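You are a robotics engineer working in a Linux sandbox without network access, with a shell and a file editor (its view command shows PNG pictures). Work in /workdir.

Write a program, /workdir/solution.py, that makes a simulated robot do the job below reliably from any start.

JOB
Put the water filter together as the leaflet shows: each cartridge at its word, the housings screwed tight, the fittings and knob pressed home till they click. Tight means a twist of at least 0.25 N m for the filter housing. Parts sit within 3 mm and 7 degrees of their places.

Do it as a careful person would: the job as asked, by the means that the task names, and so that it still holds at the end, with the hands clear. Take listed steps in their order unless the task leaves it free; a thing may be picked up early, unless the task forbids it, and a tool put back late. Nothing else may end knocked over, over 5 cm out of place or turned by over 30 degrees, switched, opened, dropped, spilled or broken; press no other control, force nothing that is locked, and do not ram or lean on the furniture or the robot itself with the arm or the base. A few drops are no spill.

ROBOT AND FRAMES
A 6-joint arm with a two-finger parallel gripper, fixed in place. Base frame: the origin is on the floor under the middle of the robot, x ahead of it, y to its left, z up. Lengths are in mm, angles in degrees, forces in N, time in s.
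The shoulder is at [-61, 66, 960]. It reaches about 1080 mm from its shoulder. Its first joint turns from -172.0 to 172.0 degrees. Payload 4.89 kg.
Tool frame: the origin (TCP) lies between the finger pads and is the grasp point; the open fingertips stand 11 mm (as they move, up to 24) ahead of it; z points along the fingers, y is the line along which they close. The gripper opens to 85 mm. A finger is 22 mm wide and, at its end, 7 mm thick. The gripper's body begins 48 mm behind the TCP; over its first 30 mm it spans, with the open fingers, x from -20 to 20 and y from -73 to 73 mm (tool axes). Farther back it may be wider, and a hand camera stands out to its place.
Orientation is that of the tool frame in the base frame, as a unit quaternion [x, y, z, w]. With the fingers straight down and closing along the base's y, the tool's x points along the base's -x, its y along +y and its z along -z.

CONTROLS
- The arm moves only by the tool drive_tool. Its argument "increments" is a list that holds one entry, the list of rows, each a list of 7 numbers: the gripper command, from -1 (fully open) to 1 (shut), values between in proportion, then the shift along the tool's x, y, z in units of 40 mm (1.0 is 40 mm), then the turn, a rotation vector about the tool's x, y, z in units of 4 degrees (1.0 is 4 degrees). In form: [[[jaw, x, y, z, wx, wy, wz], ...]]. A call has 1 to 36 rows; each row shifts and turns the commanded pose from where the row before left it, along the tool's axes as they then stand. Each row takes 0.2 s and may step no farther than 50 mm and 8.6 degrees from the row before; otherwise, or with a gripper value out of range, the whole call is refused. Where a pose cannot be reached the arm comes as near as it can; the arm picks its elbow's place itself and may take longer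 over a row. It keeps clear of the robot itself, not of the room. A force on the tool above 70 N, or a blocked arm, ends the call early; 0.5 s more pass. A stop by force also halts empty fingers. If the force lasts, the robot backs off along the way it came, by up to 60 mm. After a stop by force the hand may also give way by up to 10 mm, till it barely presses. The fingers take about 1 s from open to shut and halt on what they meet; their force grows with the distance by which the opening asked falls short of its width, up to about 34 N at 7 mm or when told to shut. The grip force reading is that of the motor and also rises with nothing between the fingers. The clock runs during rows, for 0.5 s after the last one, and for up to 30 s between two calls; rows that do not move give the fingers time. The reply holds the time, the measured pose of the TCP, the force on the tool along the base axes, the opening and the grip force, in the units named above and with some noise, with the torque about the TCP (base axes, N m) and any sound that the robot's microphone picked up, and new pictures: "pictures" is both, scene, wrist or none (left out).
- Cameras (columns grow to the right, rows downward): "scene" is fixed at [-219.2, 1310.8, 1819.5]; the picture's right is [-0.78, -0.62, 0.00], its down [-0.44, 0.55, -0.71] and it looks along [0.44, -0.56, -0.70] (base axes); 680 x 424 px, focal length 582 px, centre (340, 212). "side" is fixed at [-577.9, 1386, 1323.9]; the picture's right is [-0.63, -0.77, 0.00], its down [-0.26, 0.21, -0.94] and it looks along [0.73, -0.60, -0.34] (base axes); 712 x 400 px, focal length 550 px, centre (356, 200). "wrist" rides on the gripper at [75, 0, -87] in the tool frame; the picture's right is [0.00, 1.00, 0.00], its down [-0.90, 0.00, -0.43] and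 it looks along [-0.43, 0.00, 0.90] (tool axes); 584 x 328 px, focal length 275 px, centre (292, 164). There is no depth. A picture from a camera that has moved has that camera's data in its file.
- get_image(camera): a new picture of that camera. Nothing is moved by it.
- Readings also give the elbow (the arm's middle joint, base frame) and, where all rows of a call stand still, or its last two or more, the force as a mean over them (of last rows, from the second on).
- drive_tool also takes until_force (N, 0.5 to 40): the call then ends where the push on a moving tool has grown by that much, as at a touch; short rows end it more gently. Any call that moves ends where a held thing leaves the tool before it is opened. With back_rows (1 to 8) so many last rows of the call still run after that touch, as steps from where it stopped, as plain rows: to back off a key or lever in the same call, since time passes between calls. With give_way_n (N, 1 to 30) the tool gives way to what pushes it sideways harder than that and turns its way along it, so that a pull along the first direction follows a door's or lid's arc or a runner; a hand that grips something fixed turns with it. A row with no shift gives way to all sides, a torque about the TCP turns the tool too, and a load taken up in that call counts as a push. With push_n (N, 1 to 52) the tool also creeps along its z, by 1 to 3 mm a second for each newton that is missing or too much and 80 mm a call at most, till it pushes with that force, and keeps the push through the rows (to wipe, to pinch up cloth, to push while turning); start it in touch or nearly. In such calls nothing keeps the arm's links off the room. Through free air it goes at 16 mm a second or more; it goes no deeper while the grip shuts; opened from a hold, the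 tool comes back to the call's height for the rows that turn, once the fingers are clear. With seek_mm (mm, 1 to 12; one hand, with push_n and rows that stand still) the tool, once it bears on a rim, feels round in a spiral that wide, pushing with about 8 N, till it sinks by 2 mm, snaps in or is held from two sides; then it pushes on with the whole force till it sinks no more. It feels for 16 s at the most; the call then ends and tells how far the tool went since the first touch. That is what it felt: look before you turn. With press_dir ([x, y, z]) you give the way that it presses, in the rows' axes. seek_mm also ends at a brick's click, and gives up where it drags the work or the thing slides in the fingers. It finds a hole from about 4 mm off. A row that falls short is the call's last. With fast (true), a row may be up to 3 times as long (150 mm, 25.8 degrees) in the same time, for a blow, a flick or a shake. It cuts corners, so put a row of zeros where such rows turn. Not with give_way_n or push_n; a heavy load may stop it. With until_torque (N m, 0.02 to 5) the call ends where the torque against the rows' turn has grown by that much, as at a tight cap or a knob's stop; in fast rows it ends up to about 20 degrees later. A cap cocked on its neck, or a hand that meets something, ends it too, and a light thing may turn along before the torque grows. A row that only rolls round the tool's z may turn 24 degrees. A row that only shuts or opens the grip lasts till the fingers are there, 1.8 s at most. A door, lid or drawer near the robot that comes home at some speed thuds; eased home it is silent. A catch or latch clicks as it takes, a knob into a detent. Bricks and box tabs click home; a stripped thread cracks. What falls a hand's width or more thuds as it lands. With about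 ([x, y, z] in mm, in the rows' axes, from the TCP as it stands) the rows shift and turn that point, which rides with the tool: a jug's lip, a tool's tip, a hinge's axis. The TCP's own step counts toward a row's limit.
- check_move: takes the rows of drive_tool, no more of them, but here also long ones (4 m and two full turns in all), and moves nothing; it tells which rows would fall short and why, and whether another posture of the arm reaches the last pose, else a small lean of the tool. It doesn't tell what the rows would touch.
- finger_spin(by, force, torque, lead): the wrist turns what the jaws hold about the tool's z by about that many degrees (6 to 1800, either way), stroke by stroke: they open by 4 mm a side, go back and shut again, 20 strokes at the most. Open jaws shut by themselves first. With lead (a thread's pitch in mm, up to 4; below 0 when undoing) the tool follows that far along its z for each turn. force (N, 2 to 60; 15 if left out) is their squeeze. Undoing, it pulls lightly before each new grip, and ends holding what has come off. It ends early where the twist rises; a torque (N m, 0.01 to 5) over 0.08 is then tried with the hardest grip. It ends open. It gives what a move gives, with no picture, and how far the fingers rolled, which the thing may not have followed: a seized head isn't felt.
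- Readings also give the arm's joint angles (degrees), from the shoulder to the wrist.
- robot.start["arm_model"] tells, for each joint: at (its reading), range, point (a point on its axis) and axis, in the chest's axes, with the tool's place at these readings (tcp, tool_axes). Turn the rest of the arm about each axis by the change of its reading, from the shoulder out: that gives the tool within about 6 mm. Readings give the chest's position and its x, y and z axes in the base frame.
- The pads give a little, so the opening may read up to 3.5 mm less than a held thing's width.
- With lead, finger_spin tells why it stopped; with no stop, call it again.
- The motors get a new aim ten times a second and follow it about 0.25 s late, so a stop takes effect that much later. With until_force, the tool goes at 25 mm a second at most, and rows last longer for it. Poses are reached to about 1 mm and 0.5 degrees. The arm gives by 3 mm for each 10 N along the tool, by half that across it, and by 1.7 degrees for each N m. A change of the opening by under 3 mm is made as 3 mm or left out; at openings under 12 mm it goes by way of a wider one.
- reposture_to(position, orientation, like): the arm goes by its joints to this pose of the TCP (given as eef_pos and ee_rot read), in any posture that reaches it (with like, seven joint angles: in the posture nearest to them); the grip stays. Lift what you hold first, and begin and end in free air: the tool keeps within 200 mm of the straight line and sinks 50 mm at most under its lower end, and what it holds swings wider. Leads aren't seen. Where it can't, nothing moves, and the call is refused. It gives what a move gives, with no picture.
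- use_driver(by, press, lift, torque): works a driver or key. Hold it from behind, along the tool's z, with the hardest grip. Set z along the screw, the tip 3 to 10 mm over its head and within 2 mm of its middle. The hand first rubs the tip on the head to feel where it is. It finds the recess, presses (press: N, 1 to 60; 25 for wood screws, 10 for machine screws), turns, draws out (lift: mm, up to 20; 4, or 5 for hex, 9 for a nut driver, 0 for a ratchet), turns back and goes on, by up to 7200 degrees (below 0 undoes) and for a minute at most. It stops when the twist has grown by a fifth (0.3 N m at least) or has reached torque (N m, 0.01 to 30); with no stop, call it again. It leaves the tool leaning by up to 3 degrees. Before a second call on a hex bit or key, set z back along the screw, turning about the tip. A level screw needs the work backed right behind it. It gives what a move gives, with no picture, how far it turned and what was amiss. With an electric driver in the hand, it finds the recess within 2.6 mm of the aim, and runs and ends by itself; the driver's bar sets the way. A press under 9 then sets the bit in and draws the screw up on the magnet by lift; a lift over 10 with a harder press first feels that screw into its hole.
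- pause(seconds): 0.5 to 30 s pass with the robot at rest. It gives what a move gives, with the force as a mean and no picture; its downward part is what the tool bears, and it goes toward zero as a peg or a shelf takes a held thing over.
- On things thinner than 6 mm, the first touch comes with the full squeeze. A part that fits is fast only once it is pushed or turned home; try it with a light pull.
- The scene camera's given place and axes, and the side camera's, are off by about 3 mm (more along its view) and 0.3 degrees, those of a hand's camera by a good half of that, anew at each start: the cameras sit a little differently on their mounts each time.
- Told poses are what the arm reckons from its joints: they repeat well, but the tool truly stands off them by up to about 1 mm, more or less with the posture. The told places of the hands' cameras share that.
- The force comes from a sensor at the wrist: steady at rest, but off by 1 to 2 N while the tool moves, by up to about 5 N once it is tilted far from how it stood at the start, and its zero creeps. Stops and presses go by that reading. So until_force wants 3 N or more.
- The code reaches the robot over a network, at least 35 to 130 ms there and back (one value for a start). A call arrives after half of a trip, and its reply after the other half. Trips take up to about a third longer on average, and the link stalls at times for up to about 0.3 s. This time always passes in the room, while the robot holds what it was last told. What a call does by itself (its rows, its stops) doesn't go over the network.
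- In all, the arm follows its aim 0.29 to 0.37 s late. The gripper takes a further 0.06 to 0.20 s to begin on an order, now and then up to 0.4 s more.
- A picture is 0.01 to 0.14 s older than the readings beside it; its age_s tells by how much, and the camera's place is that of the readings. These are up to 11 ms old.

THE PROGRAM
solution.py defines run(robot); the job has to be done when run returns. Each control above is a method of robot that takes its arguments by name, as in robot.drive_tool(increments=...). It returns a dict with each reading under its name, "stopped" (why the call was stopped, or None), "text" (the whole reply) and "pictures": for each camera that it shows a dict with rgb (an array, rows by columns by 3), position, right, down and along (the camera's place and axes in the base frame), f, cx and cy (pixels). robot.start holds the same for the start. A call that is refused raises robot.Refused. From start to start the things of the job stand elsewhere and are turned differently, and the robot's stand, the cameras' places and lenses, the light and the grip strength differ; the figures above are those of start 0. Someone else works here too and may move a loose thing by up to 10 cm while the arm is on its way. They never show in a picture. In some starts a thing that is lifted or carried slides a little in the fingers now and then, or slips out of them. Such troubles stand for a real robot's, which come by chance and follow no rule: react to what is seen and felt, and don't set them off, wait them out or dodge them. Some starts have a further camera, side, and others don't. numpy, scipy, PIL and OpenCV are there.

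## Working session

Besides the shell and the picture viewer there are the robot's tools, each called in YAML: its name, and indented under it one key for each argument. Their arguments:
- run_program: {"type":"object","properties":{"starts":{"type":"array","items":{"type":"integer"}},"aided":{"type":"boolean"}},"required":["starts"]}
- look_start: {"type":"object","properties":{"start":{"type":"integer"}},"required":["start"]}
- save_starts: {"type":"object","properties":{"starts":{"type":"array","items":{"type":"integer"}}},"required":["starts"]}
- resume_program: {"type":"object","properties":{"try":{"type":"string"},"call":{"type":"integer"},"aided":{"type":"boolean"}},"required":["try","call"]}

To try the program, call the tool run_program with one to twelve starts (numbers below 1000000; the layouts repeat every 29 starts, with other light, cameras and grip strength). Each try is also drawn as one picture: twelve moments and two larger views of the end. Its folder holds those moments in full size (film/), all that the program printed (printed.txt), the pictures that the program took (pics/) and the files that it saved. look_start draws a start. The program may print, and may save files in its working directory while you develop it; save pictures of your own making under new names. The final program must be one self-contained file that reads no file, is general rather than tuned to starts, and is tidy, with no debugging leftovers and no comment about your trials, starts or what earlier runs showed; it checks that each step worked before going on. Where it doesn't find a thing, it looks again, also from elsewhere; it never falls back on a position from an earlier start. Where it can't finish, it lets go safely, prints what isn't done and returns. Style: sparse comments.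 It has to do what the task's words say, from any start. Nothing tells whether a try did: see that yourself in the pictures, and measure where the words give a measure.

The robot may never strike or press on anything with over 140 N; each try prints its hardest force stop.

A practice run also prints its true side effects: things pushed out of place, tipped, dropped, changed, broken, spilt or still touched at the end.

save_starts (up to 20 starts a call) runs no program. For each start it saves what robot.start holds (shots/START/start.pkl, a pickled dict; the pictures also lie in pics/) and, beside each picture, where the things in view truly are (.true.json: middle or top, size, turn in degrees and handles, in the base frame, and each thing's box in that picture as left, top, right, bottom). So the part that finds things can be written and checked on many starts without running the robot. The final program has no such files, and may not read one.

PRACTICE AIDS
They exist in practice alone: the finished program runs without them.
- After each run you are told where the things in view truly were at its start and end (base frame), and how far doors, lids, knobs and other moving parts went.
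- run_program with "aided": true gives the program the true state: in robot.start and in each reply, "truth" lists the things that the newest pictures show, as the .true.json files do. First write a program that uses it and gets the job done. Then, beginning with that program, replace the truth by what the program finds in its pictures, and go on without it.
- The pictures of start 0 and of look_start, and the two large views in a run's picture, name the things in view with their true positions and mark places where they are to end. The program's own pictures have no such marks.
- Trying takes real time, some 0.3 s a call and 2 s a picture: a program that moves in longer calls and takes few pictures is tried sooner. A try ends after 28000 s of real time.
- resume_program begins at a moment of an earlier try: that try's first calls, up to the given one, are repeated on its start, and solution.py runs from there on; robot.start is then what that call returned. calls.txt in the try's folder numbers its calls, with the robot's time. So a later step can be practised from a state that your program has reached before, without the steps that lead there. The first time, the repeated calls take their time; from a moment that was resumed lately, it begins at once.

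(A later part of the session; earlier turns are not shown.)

```bash
cd /workdir; sed -n 52,102p src/c_view.py; cat src/e_parts.py; cat src/f_find.py
```

```text
        self.correct(np.eye(4))
        self.classify()

    def correct(self, error):
        self.error, self.pose = error, self.told @ error
        self.eye, self.R = self.pose[:3, 3], self.pose[:3, :3]

    def classify(self):
        rgb = self.rgb.astype(np.float32)
        smooth = cv2.GaussianBlur(rgb, (0, 0), .7)
        few = smooth[::4, ::4].reshape(-1, 3)
        few = few[(few.max(1) > 55) & (few.max(1) < 245)]
        logs = np.log(few + 1)
        tint = logs - logs.mean(1, keepdims=True)
        cast = np.array([.08, 0, -.08])
        for width in (.15, .1, .06, .06):
            weight = np.exp(-np.sum((tint - cast) ** 2, 1) / (2 * width ** 2)) + 1e-12
            cast = weight @ tint / weight.sum()
        self.level = float(np.exp(weight @ logs.mean(1) / weight.sum()))
        gain = np.exp(-cast).astype(np.float32)
        balanced = smooth * (gain + (1 - gain) * ramp(smooth.min(2, keepdims=True), 215, 250))
        hue, _, value = cv2.split(cv2.cvtColor(balanced, cv2.COLOR_RGB2HSV))
        sat = (value - balanced.min(2)) / (value + 8)
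        light = value / self.level

        def band(middle, half, soft):
            return ramp(np.abs(wrap(hue - middle)), half + soft, half)

        plain, dark = ramp(sat, .42, .27), levels(ramp(light, 1.1, .7))
        self.tones = {'red': levels(band(0, 13, 6) * ramp(sat, .3, .5)),
                      'green': levels(band(125, 40, 20) * ramp(sat, .18, .38)),
                      'blue': levels(band(218, 22, 15) * ramp(sat, .22, .42)),
                      'glass': levels(band(218, 30, 20) * ramp(sat, .06, .2)),
                      'orange': levels(band(21, 7, 6) * ramp(sat, .4, .56)),
                      'wood': levels(band(30, 12, 8) * ramp(sat, .17, .3) * ramp(sat, .78, .65)),
                      'white': levels(plain * ramp(light, .35, .65)),
                      'black': levels(ramp(light, .85, .55) * ramp(sat, .5, .35)),
                      'grey': levels(plain), 'hole': dark, 'hand': dark}
        self.light, self.pallor = light, levels(balanced.min(2) / self.level / PALEST)
        self.colour = cv2.GaussianBlur(rgb, (0, 0), .55)

    def clear(self):
        """Where the fingers don't hide the bench."""
        uv = np.stack(np.meshgrid(*(np.arange(n // 4) * 4 + 1.5 for n in self.size)), -1)
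        clear = np.isinf(self.screened(self.rays(uv.reshape(-1, 2)))).reshape(uv.shape[:2]).astype(np.float32)
        return levels(cv2.resize(cv2.erode(clear, np.ones((3, 3))), tuple(self.size)))

    def bare(self):
        """Where the picture shows a wide, even surface."""


# ---------------------------------------------------------------- the kit
# The base's frame has its origin on the bench, x from IN to OUT and y from the ports to the necks.
# A part's frame has its origin at the end that goes in, and lines up with the base's when it is home.

TABLE, DECK, BLOCK_TOP, RACK_TOP = 740, 28, 20, 12
NECKS, NECK_Y, PORT_Y = (-86, 0, 86), 32, -42
PORTS = {-130: 'blue', -100: 'red', -68: 'green', -40: 'green', 0: 'black', 40: 'green', 68: 'green', 130: 'metal'}
UPRIGHT = np.eye(4)
NEEDLE = 225


class Kind:
    """A sort of thing.

    rests: how it stands or lies, the likeliest first. repeat: the turn about z after which its shape
    is the same (0: any). marked: its face tells how it is turned all the same.
    """

    def __init__(self, name, pieces, rests, repeat=0, pitch=2.5, fans=(), marked=False):
        self.name, self.solid, self.rests, self.repeat = name, Solid(pieces, pitch), rests, repeat
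        self.fans, self.marked = fans, marked
        self.points = self.solid.skin(4 if fans else 20)
        self.middle = (self.points.min(0) + self.points.max(0)) / 2
        self.radius = np.linalg.norm(self.points - self.middle, axis=1).max()
        self.turns = spin(np.arange(0, 360, 360 if marked else repeat or 15))

    def grips(self):
        grips = [grip for fan in self.fans for grip in fan if takes(self.solid, *grip[:2])]
        return Grips([(S @ G, *rest) for S in spin(np.arange(0, 360, 15 if self.marked else 360)) for G, *rest in grips])


def lying(height, roll=0, pitch=0):
    return shift(0, 0, height) @ frame(turn(Y, 90 + pitch) @ turn(Z, roll))


def upturned(height):
    return frame(turn(Y, 180), (0, 0, height))


def side_fans(centres, close, width, dip, ways=(Y, -Y), cost=4):
    """Grips on a thing that lies on its side, from one of the ways; they serve only to move it."""
    return [fan(np.array(centre), close, np.cross(way, close), width, dips=(dip,), tilts=(90, 75, 105, 60, 120), cost=cost)
            for way in ways for centre in centres]


def base_pieces():
    pieces = box((-145.8, -68.5, 0), (145.8, 68.5, 27.7), 'white') + post(27.7, 40.6, 3.9, 'grey', at=(98, PORT_Y))
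    for x in NECKS:
        at = (x, NECK_Y)
        pieces += post(27.7, 44.3, 23.6, 'grey', at=at) + post(44.3, 44.35, 20.1, 'hole', at=at)
        pieces += post(44.3, 51.5, 6.7, 'grey', at=at)
    for x, tone in PORTS.items():
        pieces += post(27.7, 39.4, 7.8 if tone == 'green' else 8.8, tone, at=(x, PORT_Y))
    return pieces


def cartridge(name, tone):
    pieces = post(0, 6, 18.8, 'grey') + post(6, 50.3, 18.3, tone) + post(50.3, 64.9, 18.4, 'white')
    pieces += post(64.9, 77, 18.3, tone) + post(77, 85.5, 18.8, 'grey')
    pieces += post(85.5, 85.55, 16.9, tone, bore=10) + post(85.5, 85.55, 6.8, 'hole')
    return Kind(name, pieces, [UPRIGHT, lying(18.8)],
                fans=[fan(z * Z, Y, -Z, 37, (12,), cost=(70 - z) / 14) for z in (70, 56, 42)])


def link_pieces():
    pieces = pipe([(-14, 0, 18.4)] + bend(-5.1, 28.2, 8.9, 180, 90) + bend(5.1, 28.2, 8.9, 90, 0) + [(14, 0, 18.4)],
                  5.7, 'green')
    for x in (-14, 14):
        pieces += post(0, 11.5, 4.15, 'white', at=(x, 0)) + post(11.5, 20.4, 6.66, 'green', at=(x, 0))
    return pieces


def spout():
    path = np.array([(0, -y, z) for y, z in ((0, 32), (0, 100), (1.8, 109), (7.3, 116.7), (15, 121.1), (26, 122.2),
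                                             (38.9, 119), (44.4, 108), (44.1, 93))])
    pieces = post(0, 12, 5, 'white') + post(12, 15.5, 11.7, 'metal') + post(15.5, 32.1, 7.7, 'metal')
    fans = [fan(25 * Z, Y, -Z, 15.6, dips=(5, 7), tilts=BOTH_WAYS),
            fan(path[4:6].mean(0), X, -Z, 8.8, (9,), tilts=STEEP, cost=1)]
    fans += [fan(z * Z, Y, -Z, 8.8, dips=(3.3, 5.5), tilts=BOTH_WAYS, cost=z / 60) for z in (44, 60, 76, 90)]
    for a, b in (path[4:6], path[7:9]):
        fans.append(fan((a + b) / 2, np.cross(X, unit(b - a)), unit(b - a), 8.8, dips=(2.6,), tilts=BOTH_WAYS, cost=2))
    return Kind('spout', pieces + pipe(path, 4.2, 'metal'), [lying(12.3, -1.2, 4.1), lying(12.3, 181.2, 4.1)], 360,
                fans=fans)


BASE = Kind('base', base_pieces(), [UPRIGHT], 360)
BLOCK = Kind('block', box((-65, -98, 0), (65, 98, BLOCK_TOP), 'wood'), [UPRIGHT], 180)
RACK = Kind('rack', box((-125, -20.5, 0), (125, -13.5, 11.8), 'wood') + box((-125, 13.5, 0), (125, 20.5, 11.8), 'wood')
            + box((-125, -13.5, 0), (-108, 13.5, 4), 'wood') + box((108, -13.5, 0), (125, 13.5, 4), 'wood'),
            [UPRIGHT], 180)
LEAFLET = Kind('leaflet', box((-210, 0, -1), (210, 297, 0), 'paper', shift(0, 0, 1) @ frame(turn(X, 62)))
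               + box((-190, 18, 0), (190, 140, 30), 'paper', edges=False), [UPRIGHT], 360)
SEAL = Kind('seal', post(0, 5, 28.46, 'red', bore=24.2), [UPRIGHT, shift(0, 0, RACK_TOP)],
            fans=[fan((26.3, 0, 4.3), X, -Z, 6.5, (2.5,), tilts=(0,))])
CARTRIDGES = [cartridge('silt cartridge', 'white'), cartridge('carbon cartridge', 'black'),
              cartridge('mineral cartridge', 'orange')]
HOUSING = Kind('housing', post(0, 17.4, 27.8, 'blue', bore=23) + post(17.4, 81.6, 27, 'glass')
               + post(81.6, 97.5, 27.8, 'blue'), [UPRIGHT, lying(27.8)],
               fans=[fan(z * Z, Y, -Z, 56.3, (13,), cost=abs(78 - z) / 14) for z in (84, 72, 58)]
               + [fan(z * Z, Y, -Z, 56.3, (4.5,), tilts=TILTS[5:], cost=4) for z in (68, 44)]
               + [[(spin(7.5) @ G, *rest) for G, *rest in fan(z * Z, Y, -Z, 56.3, (3.5,), tilts=range(60, 121, 15), cost=8)]
                  for z in (11, 87)])
LINK = Kind('link', link_pieces(), [UPRIGHT, lying(6.9, 90, 1.5)], 180, 1.8,
            [fan(20 * Z, X, -Z, 41.9, (6,), (5,), BOTH_WAYS), fan(37 * Z, Y, -Z, 11.4, (8,), tilts=STEEP, cost=1),
             *side_fans([(x, 0, 21.5) for x in (-7, 7)], Z, 43, 4.8)])
ELBOW = Kind('elbow', post(0, 11.5, 5.1, 'white') + post(11.5, 36.2, 8, 'blue')
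             + rod((0, 0, 28.2), (-22.2, 0, 28.2), 6.7, 'blue') + rod((-22.2, 0, 28.2), (-25, 0, 28.2), 5.5, 'white'),
             [lying(8, 90), lying(8, -90)], 360, 1.8,
             [fan((-8.5, 0, 28.2), X, -Z, 33, (6,), (6,), BOTH_WAYS), fan(28 * Z, Y, -Z, 16, (8,), tilts=STEEP),
              *side_fans([(x, 0, 18.1) for x in (-6, 0, 6)], Z, 36.2, 5.8), *side_fans([(-21.5, 0, 28.2)], Z, 13.4, 5.8),
              *side_fans([(0, 0, 9)], X, 16, 5.8, cost=7)])
STOPPER = Kind('stopper', post(0, 11.5, 5, 'white') + post(11.5, 26.5, 7.6, 'red'), [lying(7.8), upturned(26.5)], 0, 1.5,
               [fan(21 * Z, Y, -Z, 15.8, (6,), (5.8,)), fan(23.5 * Z, Y, -Z, 15.8, dips=(5.6, 3.5), cost=.5),
                *side_fans([(0, y, 13.5) for y in (-6, 0, 6)], Z, 27.5, 5.6, (X,))])
GAUGE = Kind('gauge', post(0, 12, 5, 'white') + post(12, 21.2, 7, 'metal') + post(21.2, 34.55, 16.74, 'black')
             + post(34.55, 34.65, 14.9, 'white'), [UPRIGHT, shift(0, 0, 8), lying(16.7), upturned(34.65)],
             fans=[fan(28 * Z, Y, -Z, 33.3, (7, 4), (6,), (0, 15, 30, 45, 60, 90, 135))], marked=True)
KNOB = Kind('knob', post(0, 17, 12.95, 'black'), [UPRIGHT, lying(13)], pitch=2,
            fans=[fan(10 * Z, Y, -Z, 25.9, (6.5, 3.5), (6,), (0, 15, 30, 45, 60, 90, 135))])
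SPOUT = spout()


class Site:
    """A part's place on the base.

    mouth: how far over its home the part first meets the base. drop: from how high it may be let go.
    """

    def __init__(self, kind, x, y, z=DECK, mouth=12, drop=3):
        self.kind, self.home, self.mouth, self.drop = kind, shift(x, y, z), mouth, drop
        self.presses, self.clicked = 0, False


def leaflet_steps():
    return [[Site(SEAL, x, NECK_Y, mouth=17, drop=16.2) for x in NECKS],
            [Site(kind, x, NECK_Y, mouth=26, drop=1) for kind, x in zip(CARTRIDGES, NECKS)],
            [Site(HOUSING, x, NECK_Y, 40, mouth=74, drop=0) for x in sorted(NECKS, key=abs)],
            [Site(LINK, x, PORT_Y) for x in (-54, 54)],
            [Site(STOPPER, -100, PORT_Y), Site(ELBOW, -130, PORT_Y)],
            [Site(GAUGE, 0, PORT_Y)], [Site(KNOB, 98, PORT_Y, 30, mouth=11)], [Site(SPOUT, 130, PORT_Y)]]


def fit(solid, T, views, spans, others=(), prior=None, camera=False):
    """Draw the outline onto the pictures' edges. spans: how far to search (px) in each round.

    prior: a pose, a pivot and a 6 x 6 weight that hold the fit to it. With camera, the hand
    camera's mounting error is fitted too and the views are corrected for it.
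    """
    for span in spans:
        pivot = T[:3, 3] if prior is None else apply(T @ inv(prior[0]), prior[1])
        A, b = np.diag([1e-2] * 3 + [3.] * 3 + [.05] * 3 + [1e4] * 3), np.zeros(12)
        A[3:6, 3:6] += 1e7 * solid.round * np.outer(T[:3, 2], T[:3, 2])
        for view in views:
            edges = Outline(view, solid, T, others)
            if len(edges) < 3:
                continue
            miss, weight = edges.search(span)
            rate = edges.rates()
            J = np.hstack([rate, np.cross(edges.points - pivot, rate),
                           -rate @ view.R, -np.cross(edges.points - view.eye, rate) @ view.R])
            weight = weight / (1 + (3 * miss / span / edges.zoom) ** 2)
            A += J.T @ (J * weight[:, None])
            b += J.T @ (weight * miss)
        if prior is not None:
            A[:6, :6] += prior[2]
            b[:6] += prior[2] @ np.r_[prior[1] - pivot, Rotation.from_matrix(prior[0][:3, :3] @ T[:3, :3].T).as_rotvec()]
        n = 12 if camera else 6
        step = np.linalg.solve(A[:n, :n], b[:n])
        T = nudge(T, step[:6], pivot)
        for view in views if camera else ():
            view.correct(view.error @ nudge(np.eye(4), step[6:], np.zeros(3)))
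    return T


def scan(solid, T, views, moves, others=()):
    """The pose, of T after each of some small moves, whose outline the views show best."""
    score = np.zeros(len(moves))
    for view in views:
        edges = Outline(view, solid, T, others)
        if len(edges):
            score += edges.evidence(view.project(apply(moves, edges.points)).swapaxes(0, 1))[0].sum(0)
    return moves[score.argmax()] @ T


def slides(T, xs, ys=(0,), turns=(0,)):
    """Moves along the x and y axes of T, with turns about its z axis."""
    x, y, degrees = (a.ravel() for a in np.meshgrid(xs, ys, turns))
    return T @ frame(turn(Z, degrees), np.column_stack([x, y, 0 * x])) @ inv(T)


def level(T, pivot=None, slack=0.01):
    """A prior that lets a pose slide and turn on its support, and leave it by about slack (mm)."""
    firm = 1 / slack ** 2
    return T, T[:3, 3] if pivot is None else pivot, np.diag([0, 0, firm, 400 * firm, 400 * firm, 0])


def match(solid, T, view, others=(), span=1.2):
    """The share of the expected outline that the view shows, and how long that outline is."""
    edges = Outline(view, solid, T, others)
    if len(edges) < 3:
        return 0, 0
    miss, weight = edges.search(span)
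    return float(np.mean(weight * (np.abs(miss) < span * edges.zoom))), len(edges)


def base_guesses(view):
    """Poses of the base at which the row of coloured ports fits a view, the best first."""
    count, _, stats, middles = cv2.connectedComponentsWithStats((view.tones['green'] > 100).astype(np.uint8))
    spots = view.ground(middles[1:][stats[1:, cv2.CC_STAT_AREA] < 900], TABLE + 35)
    spots = spots[np.linalg.norm(spots - HUB, axis=1) < 1100]
    if not len(spots):
        return []
    R = turn(Z, np.arange(0, 360, 1.5))
    T = np.concatenate([frame(R, spots[:, None] - R @ (x, PORT_Y, 35)).reshape(-1, 4, 4) for x in (-40, 40)])
    score = 0
    for x, tone in PORTS.items():
        if tone != 'metal':
            blurred = cv2.dilate(view.tones[tone], np.ones((3, 3)))
            score = score + sample(blurred, view.project(apply(T, (x, PORT_Y, 35)))) / 7
    slab = [(x, y, DECK) for x in (-135, -43, 43, 135) for y in (-15, 20, 55)]
    score = score * sample(view.tones['white'], view.project(apply(T, slab))).mean(1)
    return [T[i] for i in np.argsort(-score)[:2] if score[i] > .35]


def find_base(views):
    best, found = .6, None
    for view in views:
        for T in base_guesses(view):
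            T = fit(BASE.solid, T, [view], (5, 4, 3, 2), prior=level(T))
            share, length = match(BASE.solid, T, view, span=2)
            if share > best and length > 150:
                best, found = share, T
    return found


# ---------------------------------------------------------------- finding things

class Thing:
    """slack: how far (mm) its height may be off; small where it rests on a known level."""

    def __init__(self, kind, T, slack=.01):
        self.kind, self.T, self.slack = kind, T, slack
        self.share, self.doubts, self.site = 1, 0, None

    @property
    def place(self):
        return apply(self.T, self.kind.middle)

    def meets(self, other, depth=3):
        if np.linalg.norm(self.place - other.place) > self.kind.radius + other.kind.radius:
            return False
        small, large = sorted((self, other), key=lambda thing: thing.kind.radius)
        if large.kind is LEAFLET:
            x, y, _ = apply(inv(large.T), small.place)
            return abs(x) < 215 and -3 < y < 170
        points = small.kind.points
        if small.T[2, 2] > .9:
            points = points[points[:, 2] > min(13, points[:, 2].max() - 1)]
        inside = large.kind.solid.distance(apply(inv(large.T) @ small.T, points))
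        return np.mean(inside < -depth) > .04 or small.kind is large.kind and np.mean(inside < 1) > .4


def screens(things, near, reach=70):
    """Those of the things that may hide a part of near."""
    def close(thing):
        gap = thing.place - near.place
        return thing is not near and np.linalg.norm(gap[:2]) < thing.kind.radius + near.kind.radius + reach
    return [(thing.kind.solid, thing.T) for thing in things if close(thing)]


def support(thing, views, others=(), span=1.3):
    """The share of a thing's outline that the views show."""
    share, length = np.array([match(thing.kind.solid, thing.T, view, others, span) for view in views]).reshape(-1, 2).T
    return share @ length / (length.sum() + 8)


def best_views(views, thing, count):
    seen = [view for view in views if view.shows(thing.place, margin=12)[0]]
    return sorted(seen, key=lambda view: np.linalg.norm((view.eye - thing.place) * [1.3, 1.3, 1]))[:count]


def settle(thing, views, others=(), reach=4):
    """The thing with its pose fitted to views in which it may be off by about reach (mm)."""
    solid = thing.kind.solid
    zoom = max(view.zoom(np.linalg.norm(view.eye - thing.place)) for view in views)
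    steps = np.linspace(-reach, reach, 2 * int(reach * zoom / 1.3) + 1)
    T = scan(solid, thing.T, views, slides(np.eye(4), steps, steps), others)
    T = fit(solid, T, views, (3.5, 3, 2.5, 2, 1.5, 1.5), others, level(T, apply(T, thing.kind.middle), thing.slack))
    return Thing(thing.kind, T, thing.slack)


def read_dial(T, view):
    """The gauge's pose T, turned so that the needle points as in the view."""
    degrees = np.arange(0, 360, 1.5)
    points = apply(T @ spin(degrees), [(r, 0, 34.6) for r in np.arange(3, 9.6, .5)])
    if T[2, 2] < .9 or not view.shows(points[::10]).all():
        return None
    return T @ spin(degrees[sample(view.colour, view.project(points))[..., 1:].sum((1, 2)).argmin()] - NEEDLE)


def find_leaflet(views, bench):
    T = bench @ shift(0, 220, 0)
    for moves in ((0,), np.arange(-75, 110, 1.5), np.arange(-7, 7, .5)), (np.arange(-150, 150, 1.5),):
        T = scan(LEAFLET.solid, T, views, slides(T, *moves))
    leaflet = settle(Thing(LEAFLET, T), views)
    return [leaflet] if support(leaflet, views) > .15 else []


def at_rest(thing, bench):
    """The thing put exactly into the one of its rests that it is near, or None."""
    T = inv(bench) @ thing.T
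    for rest in thing.kind.rests:
        if thing.kind.repeat == 0 and abs(rest[2, 2]) < .9:
            rest = rest @ spin(heading(rest[2, :3]) - heading(T[2, :3]))
        R = T[:3, :3] @ rest[:3, :3].T
        S = spin(np.degrees(np.arctan2(R[1, 0] - R[0, 1], R[0, 0] + R[1, 1]))) @ rest
        gap = apply(T, thing.kind.middle) - apply(S, thing.kind.middle)
        if abs(gap[2]) < 3.5 and apart(S, T) < np.clip(300 / thing.kind.radius, 5, 14):
            return Thing(thing.kind, bench @ moved(S, gap * [1, 1, 0]))
    return None


def odd_rests(kind):
    """Poses in which a thing may lie on or lean against others."""
    rests = [shift(0, 0, DECK + 1)]
    for rest, (pitch, height) in itertools.product(kind.rests, ((-22, 0), (22, 0), (0, BLOCK_TOP + 4), (0, 42))):
        T = frame(turn(Y, pitch)) @ rest
        if rest[2, 2] < .9 or not pitch or kind is SEAL:
            rests.append(moved(T, (height - apply(T, kind.points)[:, 2].min()) * Z))
    return rests


def pattern(kind, rest):
    """How a thing at rest looks from above: points, their tones, and weights for and against."""
    points = apply(rest, kind.points)
    cell = np.clip(kind.radius / 30, 1.2, 4)
    low, high = points.min(0) - 12, points.max(0) + 12
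    x, y = np.meshgrid(np.arange(low[0], high[0], cell), np.arange(low[1], high[1], cell))
    eye = 1e5 * Z
    rays = unit(np.column_stack([x.ravel(), y.ravel(), 0 * x.ravel()]) - eye)
    depth, piece = (a.reshape(x.shape) for a in kind.solid.cast(apply(inv(rest), eye), rays @ rest[:3, :3]))
    tone, z = kind.solid.tone[piece], eye[2] + depth * rays[:, 2].reshape(x.shape)
    telling = (piece >= 0) & (tone != TONE['grey'])
    nearest = tuple(ndimage.distance_transform_edt(~telling, return_distances=False, return_indices=True))
    tone = np.where(telling, tone, np.bincount(tone[telling]).argmax())
    z, gap = z[nearest], cell * ndimage.distance_transform_edt(piece < 0)
    picks = [np.flatnonzero(mask) for mask in (telling, (gap > 3.5) & (gap < 8.5) | (piece >= 0) & ~telling)]
    picks = [np.random.default_rng(0).permutation(pick)[:int(40 + kind.radius * 1.2)] for pick in picks]
    weight = np.r_[np.full(len(picks[0]), 1 / len(picks[0])), np.full(len(picks[1]), -.8 / len(picks[1]))]
    pick = np.concatenate(picks)
    return np.column_stack([x.flat[pick], y.flat[pick], z.flat[pick]]), tone.flat[pick], weight


class Chart:
    """Views laid over one another on level planes above a part of the bench."""

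    def __init__(self, views, bench, low, high, cell=2.5):
        self.views, self.bench, self.low, self.cell = views, bench, np.array(low, float), cell
        self.size = tuple(((np.array(high) - self.low) / cell).astype(int))
        self.layers, self.weights = {}, {}

    def warp(self, view, image, z):
        origin = apply(self.bench, (*self.low, z)) - view.eye
        lens = np.array([[view.f, 0, view.middle[0]], [0, view.f, view.middle[1]], [0, 0, 1]])
        H = lens @ view.R.T @ np.column_stack([self.bench[:3, :2] * self.cell, origin])
        return shares(cv2.warpPerspective(image, H, self.size, flags=cv2.INTER_LINEAR | cv2.WARP_INVERSE_MAP))

    def layer(self, tone, z):
        if z not in self.weights:
            x, y = np.meshgrid(*(self.low[i] + self.cell * np.arange(self.size[i], dtype=np.float32) for i in (0, 1)))
            eyes = [apply(inv(self.bench), view.eye).tolist() for view in self.views]
            weights = [self.warp(view, view.clear, z) / (1 + ((x - e[0]) ** 2 + (y - e[1]) ** 2) / (e[2] - z) ** 2) ** 3
                       * (e[2] > z + 40) for view, e in zip(self.views, eyes)]
            self.weights[z] = levels(np.array(weights) / (sum(weights) + .01))
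        if (tone, z) not in self.layers:
            self.layers[tone, z] = sum(shares(weight) * self.warp(view, view.cues[TONES[tone]], z)
                                       for view, weight in zip(self.views, self.weights[z]))
        return self.layers[tone, z]

    def guesses(self, kind, rest, count):
        """The poses, all turns of rest, at which the chart looks most like the kind."""
        points, tones, weights = pattern(kind, rest)
        centre = apply(rest, kind.middle) * [1, 1, 0]
        repeat = kind.repeat if rest[2, 2] > .99 else 360
        turns = np.arange(0, repeat or 1, np.clip(330 / kind.radius, 3, 15))
        pad = int(np.linalg.norm((points - centre)[:, :2], axis=1).max() / self.cell) + 2
        keys = [(tone, 4 * round(z / 4)) for tone, z in zip(tones, points[:, 2])]
        padded = {key: np.pad(self.layer(*key), pad, 'edge') for key in set(keys)}
        w, h = self.size
        best, best_turn = np.full((h, w), -1, np.float32), np.zeros((h, w))
        for degrees in turns:
            score = np.zeros((h, w), np.float32)
            cells = np.rint(apply(spin(degrees), points - centre)[:, :2] / self.cell).astype(int) + pad
            for key, (i, j), weight in zip(keys, cells, weights):
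                score = cv2.scaleAdd(padded[key][j:j + h, i:i + w], weight, score)
            best_turn[score > best] = degrees
            best = np.maximum(best, score)
        peaks = np.argwhere((best == cv2.dilate(best, disc(7 / self.cell))) & (best > .08))
        peaks = peaks[np.argsort(-best[tuple(peaks.T)])[:count]]
        return [(best[j, i], self.bench @ shift(*(self.low + self.cell * np.array([i, j])), 0)
                 @ spin(best_turn[j, i]) @ shift(-centre) @ rest) for j, i in peaks]

    def find(self, kind, rests, known, count=1, tries=6, enough=.3, slack=.01):
        """Up to count things of a kind that lie clear of the known ones, the surest first."""
        guesses = sorted((guess for rest in rests for guess in self.guesses(kind, rest, 40)), key=lambda guess: -guess[0])
        tried = []
        for score, T in guesses:
            sure = [guessed for share, guessed, _ in tried if share > .55]
            if len(sure) >= count and (score < .8 * min(sure) or len(tried) >= tries + 2 * count - 2):
                break
            thing = Thing(kind, T)
            views = best_views(self.views, thing, 4)
            if len(tried) >= tries + 2 * count + (12 if kind.radius < 35 else -2) or not views:
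                continue
            if any(thing.meets(other, 6) for other in known):
                continue
            others = screens(known, thing)
            starts = [T]
            if T[2, 2] < .5 and kind.repeat == 0:
                starts.append(nudge(T, np.r_[0, 0, 0, np.pi * Z], thing.place))
            fits = [settle(Thing(kind, S, slack), views, others, max(4, kind.radius / 12)) for S in starts]
            tried.append(max(((support(thing, views, others), score, thing) for thing in fits), key=lambda t: t[0]))
        found = []
        Chart.log = [(round(a, 2), round(float(b), 2), apply(inv(self.bench), c.place).round()) for a, b, c in tried]  #dbg
        for share, score, thing in sorted(tried, key=lambda t: -t[0] - .5 * t[1]):
            if share > enough and len(found) < count and not any(thing.meets(other) for other in known + found):
                found.append(thing)
                thing.share = share
        return found

    def filled(self, z):
        """Where no view looks through the level z onto the bare bench."""
        return np.max([self.warp(view, view.bare, z) for view in self.views], 0) < .7
```

```bash
cd /workdir; cat src/g_space.py src/h_plan.py
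```

```text
# ---------------------------------------------------------------- free space

CELL, CORNER, CELLS = 1.25, np.array([-660., -460]), (880, 1280)


def cell_places(coarse=1):
    rows, columns = np.mgrid[:CELLS[0]:coarse, :CELLS[1]:coarse] + (coarse - 1) / 2
    return CORNER[0] + CELL * columns, CORNER[1] + CELL * rows


@functools.lru_cache(100)
def relief(solid, pose):
    T = np.reshape(pose, (4, 4))
    corners = (apply(T, solid.skin(40))[:, :2] - CORNER) / CELL
    (x0, y0), (x1, y1) = np.clip([corners.min(0) - 8, corners.max(0) + 9], 0, CELLS[::-1]).astype(int)
    rows, columns = np.mgrid[y0:y1, x0:x1].reshape(2, -1)
    eye = T[:3, 3] + 1e5 * Z
    rays = unit(np.column_stack([CORNER[0] + CELL * columns, CORNER[1] + CELL * rows, 0 * rows]) - eye)
    return rows, columns, eye[2] + solid.cast(apply(inv(T), eye), rays @ T[:3, :3])[0] * rays[:, 2]


def stamped(heights, bench, things):
    """A map of heights over the bench, raised by some things."""
    heights = heights.copy()
    for thing in things:
        rows, columns, tops = relief(thing.kind.solid, tuple((inv(bench) @ thing.T).flat))
        heights[rows, columns] = np.maximum(heights[rows, columns], tops)
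    return heights


class Space:
    """What stands on the bench, as a map of heights, and which poses and paths keep clear of it."""

    def __init__(self, bench, heights, failures=()):
        self.bench, self.to_bench, self.heights, self.failures = bench, inv(bench), heights, failures
        self.grown = {}
        coarse = cv2.dilate(heights, np.ones((9, 9), np.uint8))[4::8, 4::8]
        reach = np.hypot(*np.mgrid[-8:9, -8:9]) * 8 * CELL
        self.for_links = ndimage.grey_dilation(coarse, footprint=reach < LINK_GIRTH,
                                               structure=np.sqrt(np.maximum(LINK_GIRTH ** 2 - reach ** 2, 0)))

    def headroom(self, T, points, margin):
        """How high the lowest of the points, carried to poses T, is over what lies within margin of it."""
        if margin not in self.grown:
            self.grown[margin] = cv2.dilate(self.heights, disc(margin / CELL))
        return self.over(self.grown[margin], CELL, apply(self.to_bench @ T, points))

    @staticmethod
    def over(heights, cell, points):
        column = np.clip((points[..., 0] - CORNER[0]) / cell + .5, 0, heights.shape[1] - 1).astype(int)
        row = np.clip((points[..., 1] - CORNER[1]) / cell + .5, 0, heights.shape[0] - 1).astype(int)
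        return (points[..., 2] - heights[row, column]).min(-1)

    def reaches(self, T):
        """Which tool poses the arm can take with its links clear of everything."""
        posture = Posture(T.reshape(-1, 4, 4))
        return posture.possible() & (self.over(self.for_links, 8 * CELL, apply(self.to_bench, posture.links)) > 0)

    def fits(self, T, ok, width, margins, floor=None, load=None):
        """Which of the tool poses marked ok keep pads, knuckles and body that far from everything.

        floor: how near the pads may come to what is under them. load: points of a held thing.
        """
        tests = list(zip(hand_points(round(width)), margins, (margins[0] if floor is None else floor, *margins[1:])))
        if load is not None:
            tests.append((load, margins[0], margins[0]))
        ok = ok.copy()
        for points, margin, height in tests:
            if ok.any():
                ok[ok] = self.headroom(T[ok], points, margin) > height
        return ok

    def free(self, T, width, margins, floor=None, load=None):
        return self.fits(T.reshape(-1, 4, 4), self.reaches(T), width, margins, floor, load)

    def disfavour(self, poses):
        """A cost for tool poses like those that have not worked before."""
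        return sum(8 * (np.linalg.norm(poses[:, :3, 3] - T[:3, 3], axis=1) < 25) * (apart(poses, T) < 20)
                   for T in self.failures)

    def raised(self, T, width, load=None):
        """The pose T, lifted till hand and load are clear."""
        poses = moved(T, np.outer(np.arange(0, 260, 5), Z))
        return poses[self.free(poses, width, SNUG, load=load).argmax()]

    def route(self, start, end, width, load=None):
        """Poses that lead from start to end, or None."""
        A, B = self.raised(start, width, load), self.raised(end, width, load)

        def passable(P, Q, back=0):
            poses = between(P, Q, 14, 4, back)
            far = np.minimum(*(np.linalg.norm(poses[:, :3, 3] - E[:3, 3], axis=1) + 3 * apart(poses, E)
                               for E in (A, B))) > 50
            return (self.free(poses[far], width, WIDE, load=load).all()
                    and self.free(poses[~far], width, TIGHT, load=load).all())

        def inward(T):
            return unit(unit((HUB - T[:3, 3]) * [1, 1, 0]) - self.bench[:3, 1])

        def leg(P, Q, step):
            return [] if np.allclose(P, Q) else [*between(P, Q, step)]

        low = min(A[2, 3], B[2, 3])
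        for height, pull in sorted(itertools.product((0, 20, 45, 75, 110, 150, 200, 260), (0, 50, 130)),
                                   key=lambda option: option[0] + 1.5 * option[1]):
            P, Q = (moved(T, max(0, low + height - T[2, 3]) * Z + pull * inward(T)) for T in (A, B))
            if not self.free(np.array([P, Q]), width, TIGHT, load=load).all():
                continue
            for back in (0, HAND) if angle(A[:3, 2], B[:3, 2]) > 20 else (0,):
                if passable(P, Q, back) and (not pull or passable(A, P) and passable(Q, B)):
                    rise, sink = leg(start, A, 12) + leg(A, P, 35), leg(Q, B, 35) + leg(B, end, 12)
                    return rise + rise[-1:] + [*between(P, Q, back=back)] + [Q][:len(sink)] + sink
        return None

    def way(self, start, end, width, load=None):
        """A route, if need be by a place high over the bench where the hand hangs straight and rolls round."""
        if (path := self.route(start, end, width, load)) is not None:
            return path
        for place in apply(self.bench, [(0, -60, 300), (200, 0, 300), (-150, -60, 300)]):
            slew = Posture(frame(DOWN, place)).angles[0]
            stages = [start, *(frame(orientation(np.array([slew, 0, 0, Posture(T).angles[3]])), place) for T in (start, end)), end]
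            path = []
            for A, B in zip(stages, stages[1:]):
                if (leg := self.route(A, B, width, load)) is None:
                    break
                path += leg
            else:
                return path
        return None


TIGHT, SNUG, ROOMY, WIDE = (1, 2.5, 5), (2.5, 5, 10), (5, 9, 15), (15, 15, 15)


def first_heights(bench):
    """What is taken to be in the way before the bench has been seen: the robot's stand alone."""
    x, y = cell_places()
    hub = apply(inv(bench), HUB)
    return np.where(np.hypot(x - hub[0], y - hub[1]) < 110, 330, 0).astype(np.float32)


def first_cover(bench, tool):
    """Heights that cover the unseen bench: higher towards the leaflet, but not where the hand already is."""
    x, y = cell_places()
    here = apply(inv(bench), tool[:3, 3])
    return np.minimum(np.clip((y - 110) * 2.5, 175, 420),
                      here[2] - 35 + 2 * np.maximum(np.hypot(x - here[0], y - here[1]) - 110, 0)).astype(np.float32)


def lookouts(mount, target, distance, tilts=(0, 15, 30, 45)):
    """Tool poses from which the hand camera has target in the clear part of its picture."""
    ways = np.array([turn(Z, a) @ turn(Y, t) @ -Z for t in tilts for a in range(0, 360, 30 if t else 360)])
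    level_ways = turn(Z, np.arange(0, 360, 15)) @ X
    along, right = (x.reshape(-1, 3) for x in np.broadcast_arrays(ways[:, None], level_ways))
    down = unit(np.cross(along, right))
    R = np.stack([np.cross(down, along), down, along], -1) @ turn(X, -7)
    return frame(R, target - distance * along) @ inv(mount), angle(along, -Z)


def effort(A, B):
    """About how many rows it takes from pose A to poses B."""
    turned = np.linalg.norm((Posture(B).angles - Posture(A).angles) @ [[1, 0, 0], [0, 1, 0], [0, 0, 1], [1, 0, 0]], axis=-1)
    return np.maximum(np.linalg.norm(B[..., :3, 3] - A[..., :3, 3], axis=-1) / ROW_SHIFT, turned / ROW_TURN)


def within(things, bench, x, y):
    """How far places on the bench lie inside the smallest convex patch that holds the things."""
    points = np.vstack([apply(inv(bench) @ thing.T, thing.kind.points) for thing in things])
    sides = ConvexHull(points[(points[:, 2] < 60) & (points[:, 2] > -2), :2]).equations
    return -(np.multiply.outer(x, sides[:, 0]) + np.multiply.outer(y, sides[:, 1]) + sides[:, 2]).max(-1)


def strange_heights(views, bench, known, complete):
    """Heights that cover whatever stands about besides the known things.

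    complete: the whole kit is known, so that nothing else lies among its parts.
    """
    coarse = 4
    x, y = cell_places(coarse)
    chart = Chart(views, bench, (x[0, 0], y[0, 0]), (x[0, -1] + 1.5 * coarse * CELL, y[-1, 0] + 1.5 * coarse * CELL),
                  coarse * CELL)
    taken = cv2.dilate(stamped(np.zeros(CELLS, np.float32), bench, known), disc(22 / CELL))[2::coarse, 2::coarse] > 0
    if complete:
        taken |= within(known, bench, x, y) > -10
    filled = chart.filled(0)
    front = np.median(np.where(filled, 0, y).min(0)[np.abs(x[0]) < 350])
    strange = cv2.morphologyEx((filled & ~taken & (y > front + 20)).astype(np.uint8), cv2.MORPH_OPEN, disc(2)) > 0
    strange = filled & (cv2.dilate(strange.astype(np.uint8), disc(1)) > 0)
    heights = np.zeros(x.shape, np.float32)
    for z in range(10, 180, 10):
        heights[strange] = z
        strange &= chart.filled(z)
    heights[strange] = np.maximum(175, 2 * (y[strange] - 160))
    heights = np.maximum(heights, 2 * (y - 380))
    return np.maximum(first_heights(bench), np.kron(heights, np.ones((coarse, coarse)))).astype(np.float32)


# ---------------------------------------------------------------- planning grips

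PICK = ((TIGHT, 7, 9), (SNUG, 12, 3), (ROOMY, 18, 0))
PLACE = ((TIGHT, 6, 6), (SNUG, 6, 2), (ROOMY, 6, 0))
FLOOR, STOPOVER = 1.2, 4


def strain(poses):
    """A cost for tool poses that are tilted or near the end of the arm's range."""
    posture = Posture(poses)
    _, _, yaw, roll = np.abs(posture.angles.T)
    return ((angle(poses[:, :3, 2], -Z) / 45) ** 2 + (roll / 150) ** 4 + (yaw / 55) ** 4
            + np.maximum(posture.span - 765, 0) / 10)


class Holds:
    """For each grip on a thing at pose T: the best tool pose, how far the jaws open there, and the cost.

    tiers: margins, spare opening and the cost of having no more room than that, the tightest first.
    """

    def __init__(self, space, kind, T, tiers, grips=None):
        grips = grips or kind.grips
        poses = T @ kind.turns[:, None] @ grips.poses
        tilt, slope = angle(poses[..., :3, 2], -Z), np.abs(90 - angle(poses[..., :3, 1], Z))
        live = (tilt < 78) & (slope < 39)
        live[live] = space.headroom(poses[live], BODY.skin(60), 0) > 5
        for back in (0, 66):
            live[live] = space.reaches(backed(poses[live], back))
        retreats = [backed(poses, back) for back in (0, 18, 40)]
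        cost, gape = np.full(live.shape, np.inf), np.zeros(live.shape)
        for width in np.unique(grips.widths):
            ok = live & (grips.widths == width)
            for margins, spare, dislike in tiers:
                ok = space.fits(poses, ok, width, margins, FLOOR)
                for retreat in retreats:
                    ok = space.fits(retreat, ok, width + spare, margins, FLOOR)
                cost[ok], gape[ok] = dislike, width + spare
        ok = np.isfinite(cost)
        cost[ok] += strain(poses[ok]) + slope[ok] / 6 + space.disfavour(poses[ok])
        best = cost.argmin(0), np.arange(cost.shape[1])
        self.poses, self.gapes, self.costs = poses[best], gape[best], cost[best]


class Stop:
    """A pose at which a part can be put down or taken up; with a site, in that site."""

    def __init__(self, space, kind, T, site=None):
        self.space, self.kind, self.T, self.seated = space, kind, T, site is not None
        self.drop, self.hover = (site.drop, site.mouth + 14) if site else (0, 15)

    def picks(self):
        return Holds(self.space, self.kind, self.T, PICK)

    def places(self):
        return Holds(self.space, self.kind, moved(self.T, self.drop * Z), PLACE)


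class Move:
    """Taking a part at one stop, with the tool at hold in the part's frame, and bringing it to target."""

    def __init__(self, start, end, index):
        pick, place = start.picks.poses[index], moved(end.places.poses[index], -end.drop * Z)
        self.hold, self.gape, self.width = inv(start.T) @ pick, start.picks.gapes[index], start.kind.grips.widths[index]
        self.target, self.seated = place @ inv(self.hold), end.seated
        load = apply(inv(self.hold), start.kind.solid.skin(7))
        self.passable = start.space.way(pick, moved(place, end.hover * Z), self.width, load) is not None


def standoff(kind, hold, width):
    """How far back from a grip the fingertips are clear of the thing."""
    return np.clip(tip_reach(width) - apply(inv(hold), kind.points)[:, 2].min() + 12, 30, 65)


class Planner:
    """Finds moves for a part in a space that doesn't hold that part. kit: the things that mark out the bench."""

    def __init__(self, space, part, kit):
        self.space, self.part, self.kit, self.kind = space, part, kit, part.kind
        self.start = Stop(space, self.kind, part.T)

    def grippable(self):
        return np.isfinite(self.start.picks.costs).any()

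    def cheapest(self, goal, stops=()):
        """The cost and the first move of the cheapest chain of moves to the goal, by way of any of the stops."""
        starts, ends = [self.start, *stops], [goal, *stops]
        for _ in range(8):
            legs = (np.array([stop.picks.costs for stop in starts])[:, None] + self.kind.grips.costs
                    + np.array([stop.places.costs for stop in ends]))
            costs, onward = legs.min(-1), np.r_[0, np.full(len(stops), np.inf)]
            for _ in range(2):
                onward[1:] = (costs[1:] + onward).min(1) + STOPOVER
            here, chain = 0, []
            while np.isfinite((costs[0] + onward).min()) and all(move.passable for move in chain):
                there = (costs[here] + onward).argmin()
                index = legs[here, there].argmin()
                chain.append(Move(starts[here], ends[there], index))
                if not chain[-1].passable:
                    ends[there].places.costs[index] = np.inf
                elif there == 0:
                    chain[0].cost, chain[0].legs = (costs[0] + onward).min(), len(chain)  #dbg
                    return (costs[0] + onward).min(), chain[0]
                here = there
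            if not chain:
                break
        return np.inf, None

    def bench_stops(self):
        """For one free spot after another, the poses in which the part could be laid down there."""
        rests = [rest for rest in self.kind.rests[:3] if apply(rest, self.kind.points)[:, 2].min() < 2]
        for x, y in free_spots(self.space, self.kind, self.kit):
            poses = [self.space.bench @ shift(x, y, 0) @ spin(degrees) @ shift(-apply(rest, self.kind.middle) * [1, 1, 0]) @ rest
                     for rest in rests for degrees in range(0, 360 if abs(rest[2, 2]) < .9 or self.kind.repeat else 1, 45)]
            stops = [Stop(self.space, self.kind, T) for T in poses if self.space.headroom(T, self.kind.points, 12) > -2]
            yield [stop for stop in stops if np.isfinite(stop.places.costs).any()]

    def aside(self):
        """A move to free bench."""
        for stops in self.bench_stops() if self.grippable() else ():
            stops.sort(key=lambda stop: (self.start.picks.costs + self.kind.grips.costs + stop.places.costs).min())
            for stop in stops[:2]:
                if move := self.cheapest(stop)[1]:
                    return move
        return None

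    def home(self, site, base):
        """The first move on the part's way to a site. A keyed part may stop in the site turned another way."""
        if not self.grippable():
            return None
        goal = Stop(self.space, self.kind, base @ site.home, site)
        head = self.kind.points[self.kind.points[:, 2] > 17]
        turned = [Stop(self.space, self.kind, T, site) for T in goal.T @ spin(np.arange(45, 360, 45))
                  if self.kind.repeat == 360 and self.space.headroom(T, head, 4) > 2]
        stops, move, enough = [], None, 12 + self.start.picks.costs.min()
        for more in itertools.chain([[], turned], self.bench_stops()):
            stops += more
            cost, move = self.cheapest(goal, stops)
            if cost < enough:
                break
            enough += 4
        return move

    def drag(self):
        """For a part that no grip can take: a pose of the shut fingertips on its top, and the way to slide it."""
        points = apply(self.part.T, self.kind.points)
        tops = points[points[:, 2] > points[:, 2].max() - 1.5]
        tops = tops[np.argsort(np.linalg.norm(tops - self.part.place, axis=1))][::max(1, len(tops) // 6)]
        grips = [G for tilt in (0, 20) for G in spin(np.arange(0, 360, 15)) @ fingertip(tilt)]
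        poses = np.array([moved(G, top) for top in tops for G in grips])
        costs = strain(poses) + self.space.disfavour(poses) + np.repeat(np.arange(len(tops)), len(grips)) / 2
        options = []
        for way in 45 * turn(Z, np.arange(0, 360, 20)) @ X:
            steps = np.outer((.15, .3, .5, .75, 1), way)
            if self.space.headroom(moved(self.part.T, steps), self.kind.points, 0).min() < -2:
                continue
            ok = self.space.free(poses, 0, SNUG, FLOOR)
            for step in steps:
                ok[ok] = self.space.free(moved(poses[ok], step), 0, SNUG, FLOOR)
            picks = Holds(self.space, self.kind, moved(self.part.T, way), PICK).costs + self.kind.grips.costs
            if ok.any():
                best = np.where(ok, costs, np.inf).argmin()
                options.append((costs[best] + min(picks.min(), 40) - np.isfinite(picks).mean() * 20, poses[best], way))
        return min(options, key=lambda option: option[0])[1:] if options else None


def fingertip(tilt):
    """The tool pose that sets the shut fingertips on the origin; tilted, with their lower edge."""
    return frame(turn(Y, tilt) @ DOWN) @ shift(11 * np.sign(tilt), 0, -tip_reach(0))


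def free_spots(space, kind, things):
    """Places among the things with room for a kind, those that the arm reaches best first."""
    x, y = cell_places(8)
    room = ndimage.distance_transform_edt(space.heights[4::8, 4::8] < 1) * 8 * CELL
    places = apply(space.bench, np.stack([x, y, 0 * x], -1))
    score = np.minimum(room, kind.radius + 50) - np.abs(np.linalg.norm((places - HUB)[..., :2], axis=-1) - 600) / 8
    score[(within(things, space.bench, x, y) < kind.radius * .6) | (room < kind.radius * .5 + 14)] = -np.inf
    for _ in range(7):
        best = np.unravel_index(score.argmax(), score.shape)
        if np.isfinite(score[best]):
            yield x[best], y[best]
            score[np.hypot(x - x[best], y - y[best]) < 60] = -np.inf
```

```bash
cd /workdir; cat src/i_bench.py
```

```text
# ---------------------------------------------------------------- keeping track of the bench

class Changed(Exception):
    """Things are not as they were taken to be, so the step has to be planned anew."""


class Stuck(Exception):
    """The job can't go on."""


KIT = [(HOUSING, 3), *((kind, 1) for kind in CARTRIDGES[::-1]), (SEAL, 3), (LINK, 2), (ELBOW, 1), (STOPPER, 1),
       (GAUGE, 1), (KNOB, 1), (SPOUT, 1)]
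TOUR = ((420, 150), (420, -70), (240, -80), (240, 170), (60, 170), (60, -80), (-110, -70), (-110, 150), (-290, 130),
        (-290, -60))
AREA = np.array([(-420, -290), (480, 370)])


def weights(axes, shifts, turns):
    """A fit's 6 x 6 prior weight from weights along and about three axes."""
    return linalg.block_diag(axes @ np.diag(shifts) @ axes.T, axes @ np.diag(turns) @ axes.T)


class Bench:
    """Knows where things are, and moves the hand about to look at them."""

    def __init__(self, robot):
        self.arm, self.error = Arm(robot), np.eye(4)
        self.base, self.loose, self.fitted, self.failures = None, [], [], []
        self.frame, self.strange, self.cover = None, None, 0

    def things(self, *without):
        fitted = [Thing(site.kind, self.base.T @ site.home) for site in self.fitted]
        return [thing for thing in [self.base, *self.loose, *fitted] if thing not in without]

    def space(self, *without):
        heights = stamped(np.maximum(self.strange, self.cover), self.frame, self.things(*without))
        return Space(self.frame, heights, self.failures)

    def view(self):
        view = self.arm.view()
        view.correct(self.error)
        note('view', len(PICS), np.round(view.tool[:3, 3]), self.arm.reply['t'])  #dbg
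        PICS.append(0)  #dbg
        return view

    def path(self, space, T, width, load=None):
        return space.way(self.arm.aim, T, width, load)

    def travel(self, space, T, width):
        """Bring the empty hand to pose T with that opening, and take a view. None if there is no way."""
        arm = self.arm
        path = self.path(space, T, min(width, arm.opening))
        if path is None:
            return None
        jaws = [width] if abs(width - arm.jaws) > 1 else []
        if not arm.follow(jaws + path if width < arm.opening else path + jaws, look=True):
            note('travel cut', arm.reply['text'], T, arm.pose)  #dbg
            self.failures.append(T)
            arm.line(moved(arm.aim, 30 * Z), 15)
            return None
        return self.view()

    def look_at(self, target, distance, space=None, facing=None, tilt=0):
        """A view of a point, if possible with the camera's side of the hand facing that way."""
        space, width = space or self.space(), max(self.arm.opening, 50)
        for reach in (distance, distance + 50, distance + 120):
            poses, tilts = lookouts(self.arm.mount, target, reach)
            cost = effort(self.arm.aim, poses) + .35 * np.abs(tilts - tilt)
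            if facing is not None:
                cost += .15 * angle(poses[:, :3, 0] * [1, 1, 0], facing)
            order = np.argsort(cost)[:300]
            for index in order[space.free(poses[order], width, WIDE)][:3]:
                view = self.travel(space, poses[index], width)
                if view:
                    return view
        return None

    def look_round(self, target, distance):
        """Views of a point from two sides."""
        space = self.space()
        first = self.look_at(target, distance, space, tilt=15)
        aside = self.arm.aim[:3, 1] * [1, 1, 0] * distance / 3
        second = self.look_at(target + aside, distance, space) or self.look_at(target - aside, distance, space)
        return [view for view in (first, second) if view]

    def tour(self, stops, space):
        views = [self.look_at(apply(self.frame, (x, y, 0)), 370, space, -self.frame[:3, 1]) for x, y in stops]
        return [view for view in views if view]

    def first_sight(self):
        """The base's pose from the first pictures, or from views to either side."""
        arm = self.arm
        pictures = arm.robot.start['pictures']
        T = find_base([self.view()]) if 'wrist' in pictures else None
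        if T is None:
            T = find_base([View(picture) for name, picture in pictures.items() if name != 'wrist'])
        slew = Posture(arm.aim).angles[0]
        if slew < -100:
            arm.line(nudge(arm.aim, np.radians([0, 0, 0, 0, 0, -100 - slew]), HUB))
        start = moved(arm.aim, max(TABLE + 350 - arm.aim[2, 3], 0) * Z)
        for degrees in (90, 180, -90, 0):
            if T is None:
                arm.line(start @ spin(degrees), look=True)
                T = find_base([self.view()])
        if T is None:
            raise Stuck('the filter base was not found')
        return T

    def survey(self):
        """Look over the whole bench, calibrate the hand camera on the base, and find the kit."""
        T = self.frame = self.first_sight()
        self.base, self.strange = Thing(BASE, T), first_heights(T)
        self.cover = first_cover(T, self.arm.aim)
        space = self.space()
        views = self.tour(TOUR, space)
        T = fit(BASE.solid, T, views, (10, 10, 8, 6, 4), prior=level(T))
        close = [self.look_at(apply(T, 30 * Z), 280, space, side * T[:3, 0], 20) for side in (-1, 1)]
        views += [view for view in close if view]
        T = fit(BASE.solid, T, views, (8, 8, 6, 6, 5, 4, 4, 3, 3, 2, 2, 1.5, 1.5), prior=level(T), camera=True)
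        self.error, self.frame, self.base = views[0].error, T, Thing(BASE, T)
        self.loose = find_leaflet(views, T)
        chart = Chart(views[:], T, *AREA)
        for kind, count in [(BLOCK, 1), (RACK, 1), *KIT]:
            self.loose += chart.find(kind, kind.rests[:2], self.things(), count)
        note('survey', [(t.kind.name[:4], round(float(t.share), 2)) for t in self.loose])  #dbg
        views += [View(picture) for name, picture in self.arm.robot.start['pictures'].items() if name == 'scene']
        self.strange, self.cover = strange_heights(views, T, self.things(), False), 60
        for thing in [thing for thing in self.loose if thing.kind.fans and thing.share < .48]:
            self.loose.remove(thing)
            self.admit(thing)
        for kind, count in KIT:
            if self.count(kind) < count:
                self.search(chart, kind, count - self.count(kind))
        self.strange = strange_heights(views, T, self.things(), all(self.count(kind) == count for kind, count in KIT))
        self.cover = 0

    def count(self, kind):
        return sum(thing.kind is kind for thing in self.things())

    def admit(self, thing):
        """Look closely at what may be a thing, and take it up if it is one."""
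        self.loose.append(thing)
        views = self.look_round(thing.place, 190 + thing.kind.radius)
        self.loose.remove(thing)
        if not views:
            return None
        others = screens(self.things(), thing)
        thing.slack = 3
        thing = settle(settle(thing, views, others), views, others, 2)
        resting = at_rest(thing, self.frame)
        thing = settle(resting, views, others, 2) if resting else thing
        share = support(thing, views, others)
        note('admit', thing.kind.name, round(share, 2), bool(resting), self.local(thing.T))  #dbg
        if share < (.36 if resting else .42) or any(thing.meets(other) for other in self.things()):
            return None
        self.loose.append(thing)
        return thing

    def search(self, chart, kind, count=1):
        """Find things of a kind in a chart, however they lie."""
        found = []
        for rests, slack in ((kind.rests, .01), (odd_rests(kind), 3)):
            for thing in chart.find(kind, rests, self.things(), count + 1, enough=.27, slack=slack):
                if len(found) < count:
                    found += filter(None, [self.admit(thing)])
            if len(found) == count:
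                break
        return found

    def seek(self, kind, near=None):
        """Find a thing that has gone astray: near a point, else anywhere on the bench."""
        note('seek', kind.name, near)  #dbg
        self.cover = 100 if kind.radius > 40 else 45
        try:
            found = []
            if near is not None:
                centre = apply(inv(self.frame), near) * [1, 1, 0]
                views = self.look_round(apply(self.frame, centre), 340)
                low, high = np.clip([centre[:2] - 190, centre[:2] + 190], *AREA)
                found = self.search(Chart(views, self.frame, low, high), kind) if views else []
            for offset in ((0, 0), (-45, 40)):
                if not found:
                    found = self.search(Chart(self.tour(np.add(TOUR, offset), self.space()), self.frame, *AREA), kind)
            return found[0] if found else None
        finally:
            self.cover = 0

    def lose(self, thing, near):
        self.loose.remove(thing)
        found = self.seek(thing.kind, near)
        if found:
            found.doubts = thing.doubts + (np.linalg.norm(found.place - thing.place) < 6)
        raise Changed

    def confirm(self, thing, views):
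        """Refit a thing to close views of it, and make sure that its neighbours are still in place."""
        others = screens(self.things(thing), thing)
        seen = settle(thing, views, others)
        share = support(seen, views[-1:], others)
        note('confirm', thing.kind.name, round(share, 2), np.round(seen.place - thing.place, 1), round(float(apart(seen.T, thing.T)), 1))  #dbg
        if share < .27 and thing.doubts < 2:
            self.lose(thing, thing.place)
        if share >= .27:
            thing.T = seen.T
        for other in self.loose:
            gap = np.linalg.norm(other.place - thing.place) - other.kind.radius
            if other is not thing and other.kind.fans and not other.doubts and gap < 130:
                share, length = match(other.kind.solid, other.T, views[-1], screens(self.things(), other, 150), 3)
                if length > 45 and share < .13:
                    note('neighbour', other.kind.name, round(share, 2), length)  #dbg
                    self.lose(other, other.place)

    def sight_base(self, view, spot, others=()):
        """The base's pose as this view has it around a spot on it."""
        T = self.base.T
        others = [*others, *screens(self.things(), self.base, 0)]
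        prior = T, apply(T, spot), weights(np.eye(3), (8, 8, 8), (3e6, 3e6, 2e5))
        seen = fit(BASE.solid, T, [view], (3.5, 3, 2.5, 2, 1.5, 1.5), others, prior)
        share, length = match(BASE.solid, seen, view, others, 1.5)
        note('base', round(share, 2), length, np.round(apply(inv(T) @ seen, spot) - spot, 1), round(float(heading((inv(T) @ seen)[:3, 0])), 2))  #dbg
        if length < 60:
            return T
        if share < .3:
            return None
        self.base.T = frame(turn(Z, heading(seen[:3, 0])), (*seen[:2, 3], TABLE))
        return seen

    def refind_base(self, views):
        T = find_base(views)
        T = fit(BASE.solid, self.base.T if T is None else T, views, (10, 8, 6, 4, 3, 2, 1.5), screens(self.things(), self.base, 0),
                level(self.base.T if T is None else T))
        self.base.T = T

    def local(self, T):  #dbg
        T = inv(self.base.T) @ T  #dbg
        return np.round(T[:3, 3], 1), 'tilt', round(float(angle(T[:3, 2], Z)), 1), 'yaw', round(float(heading(T[:3, 0] if abs(T[2, 2]) > .7 else T[:3, 2])), 1)  #dbg
```

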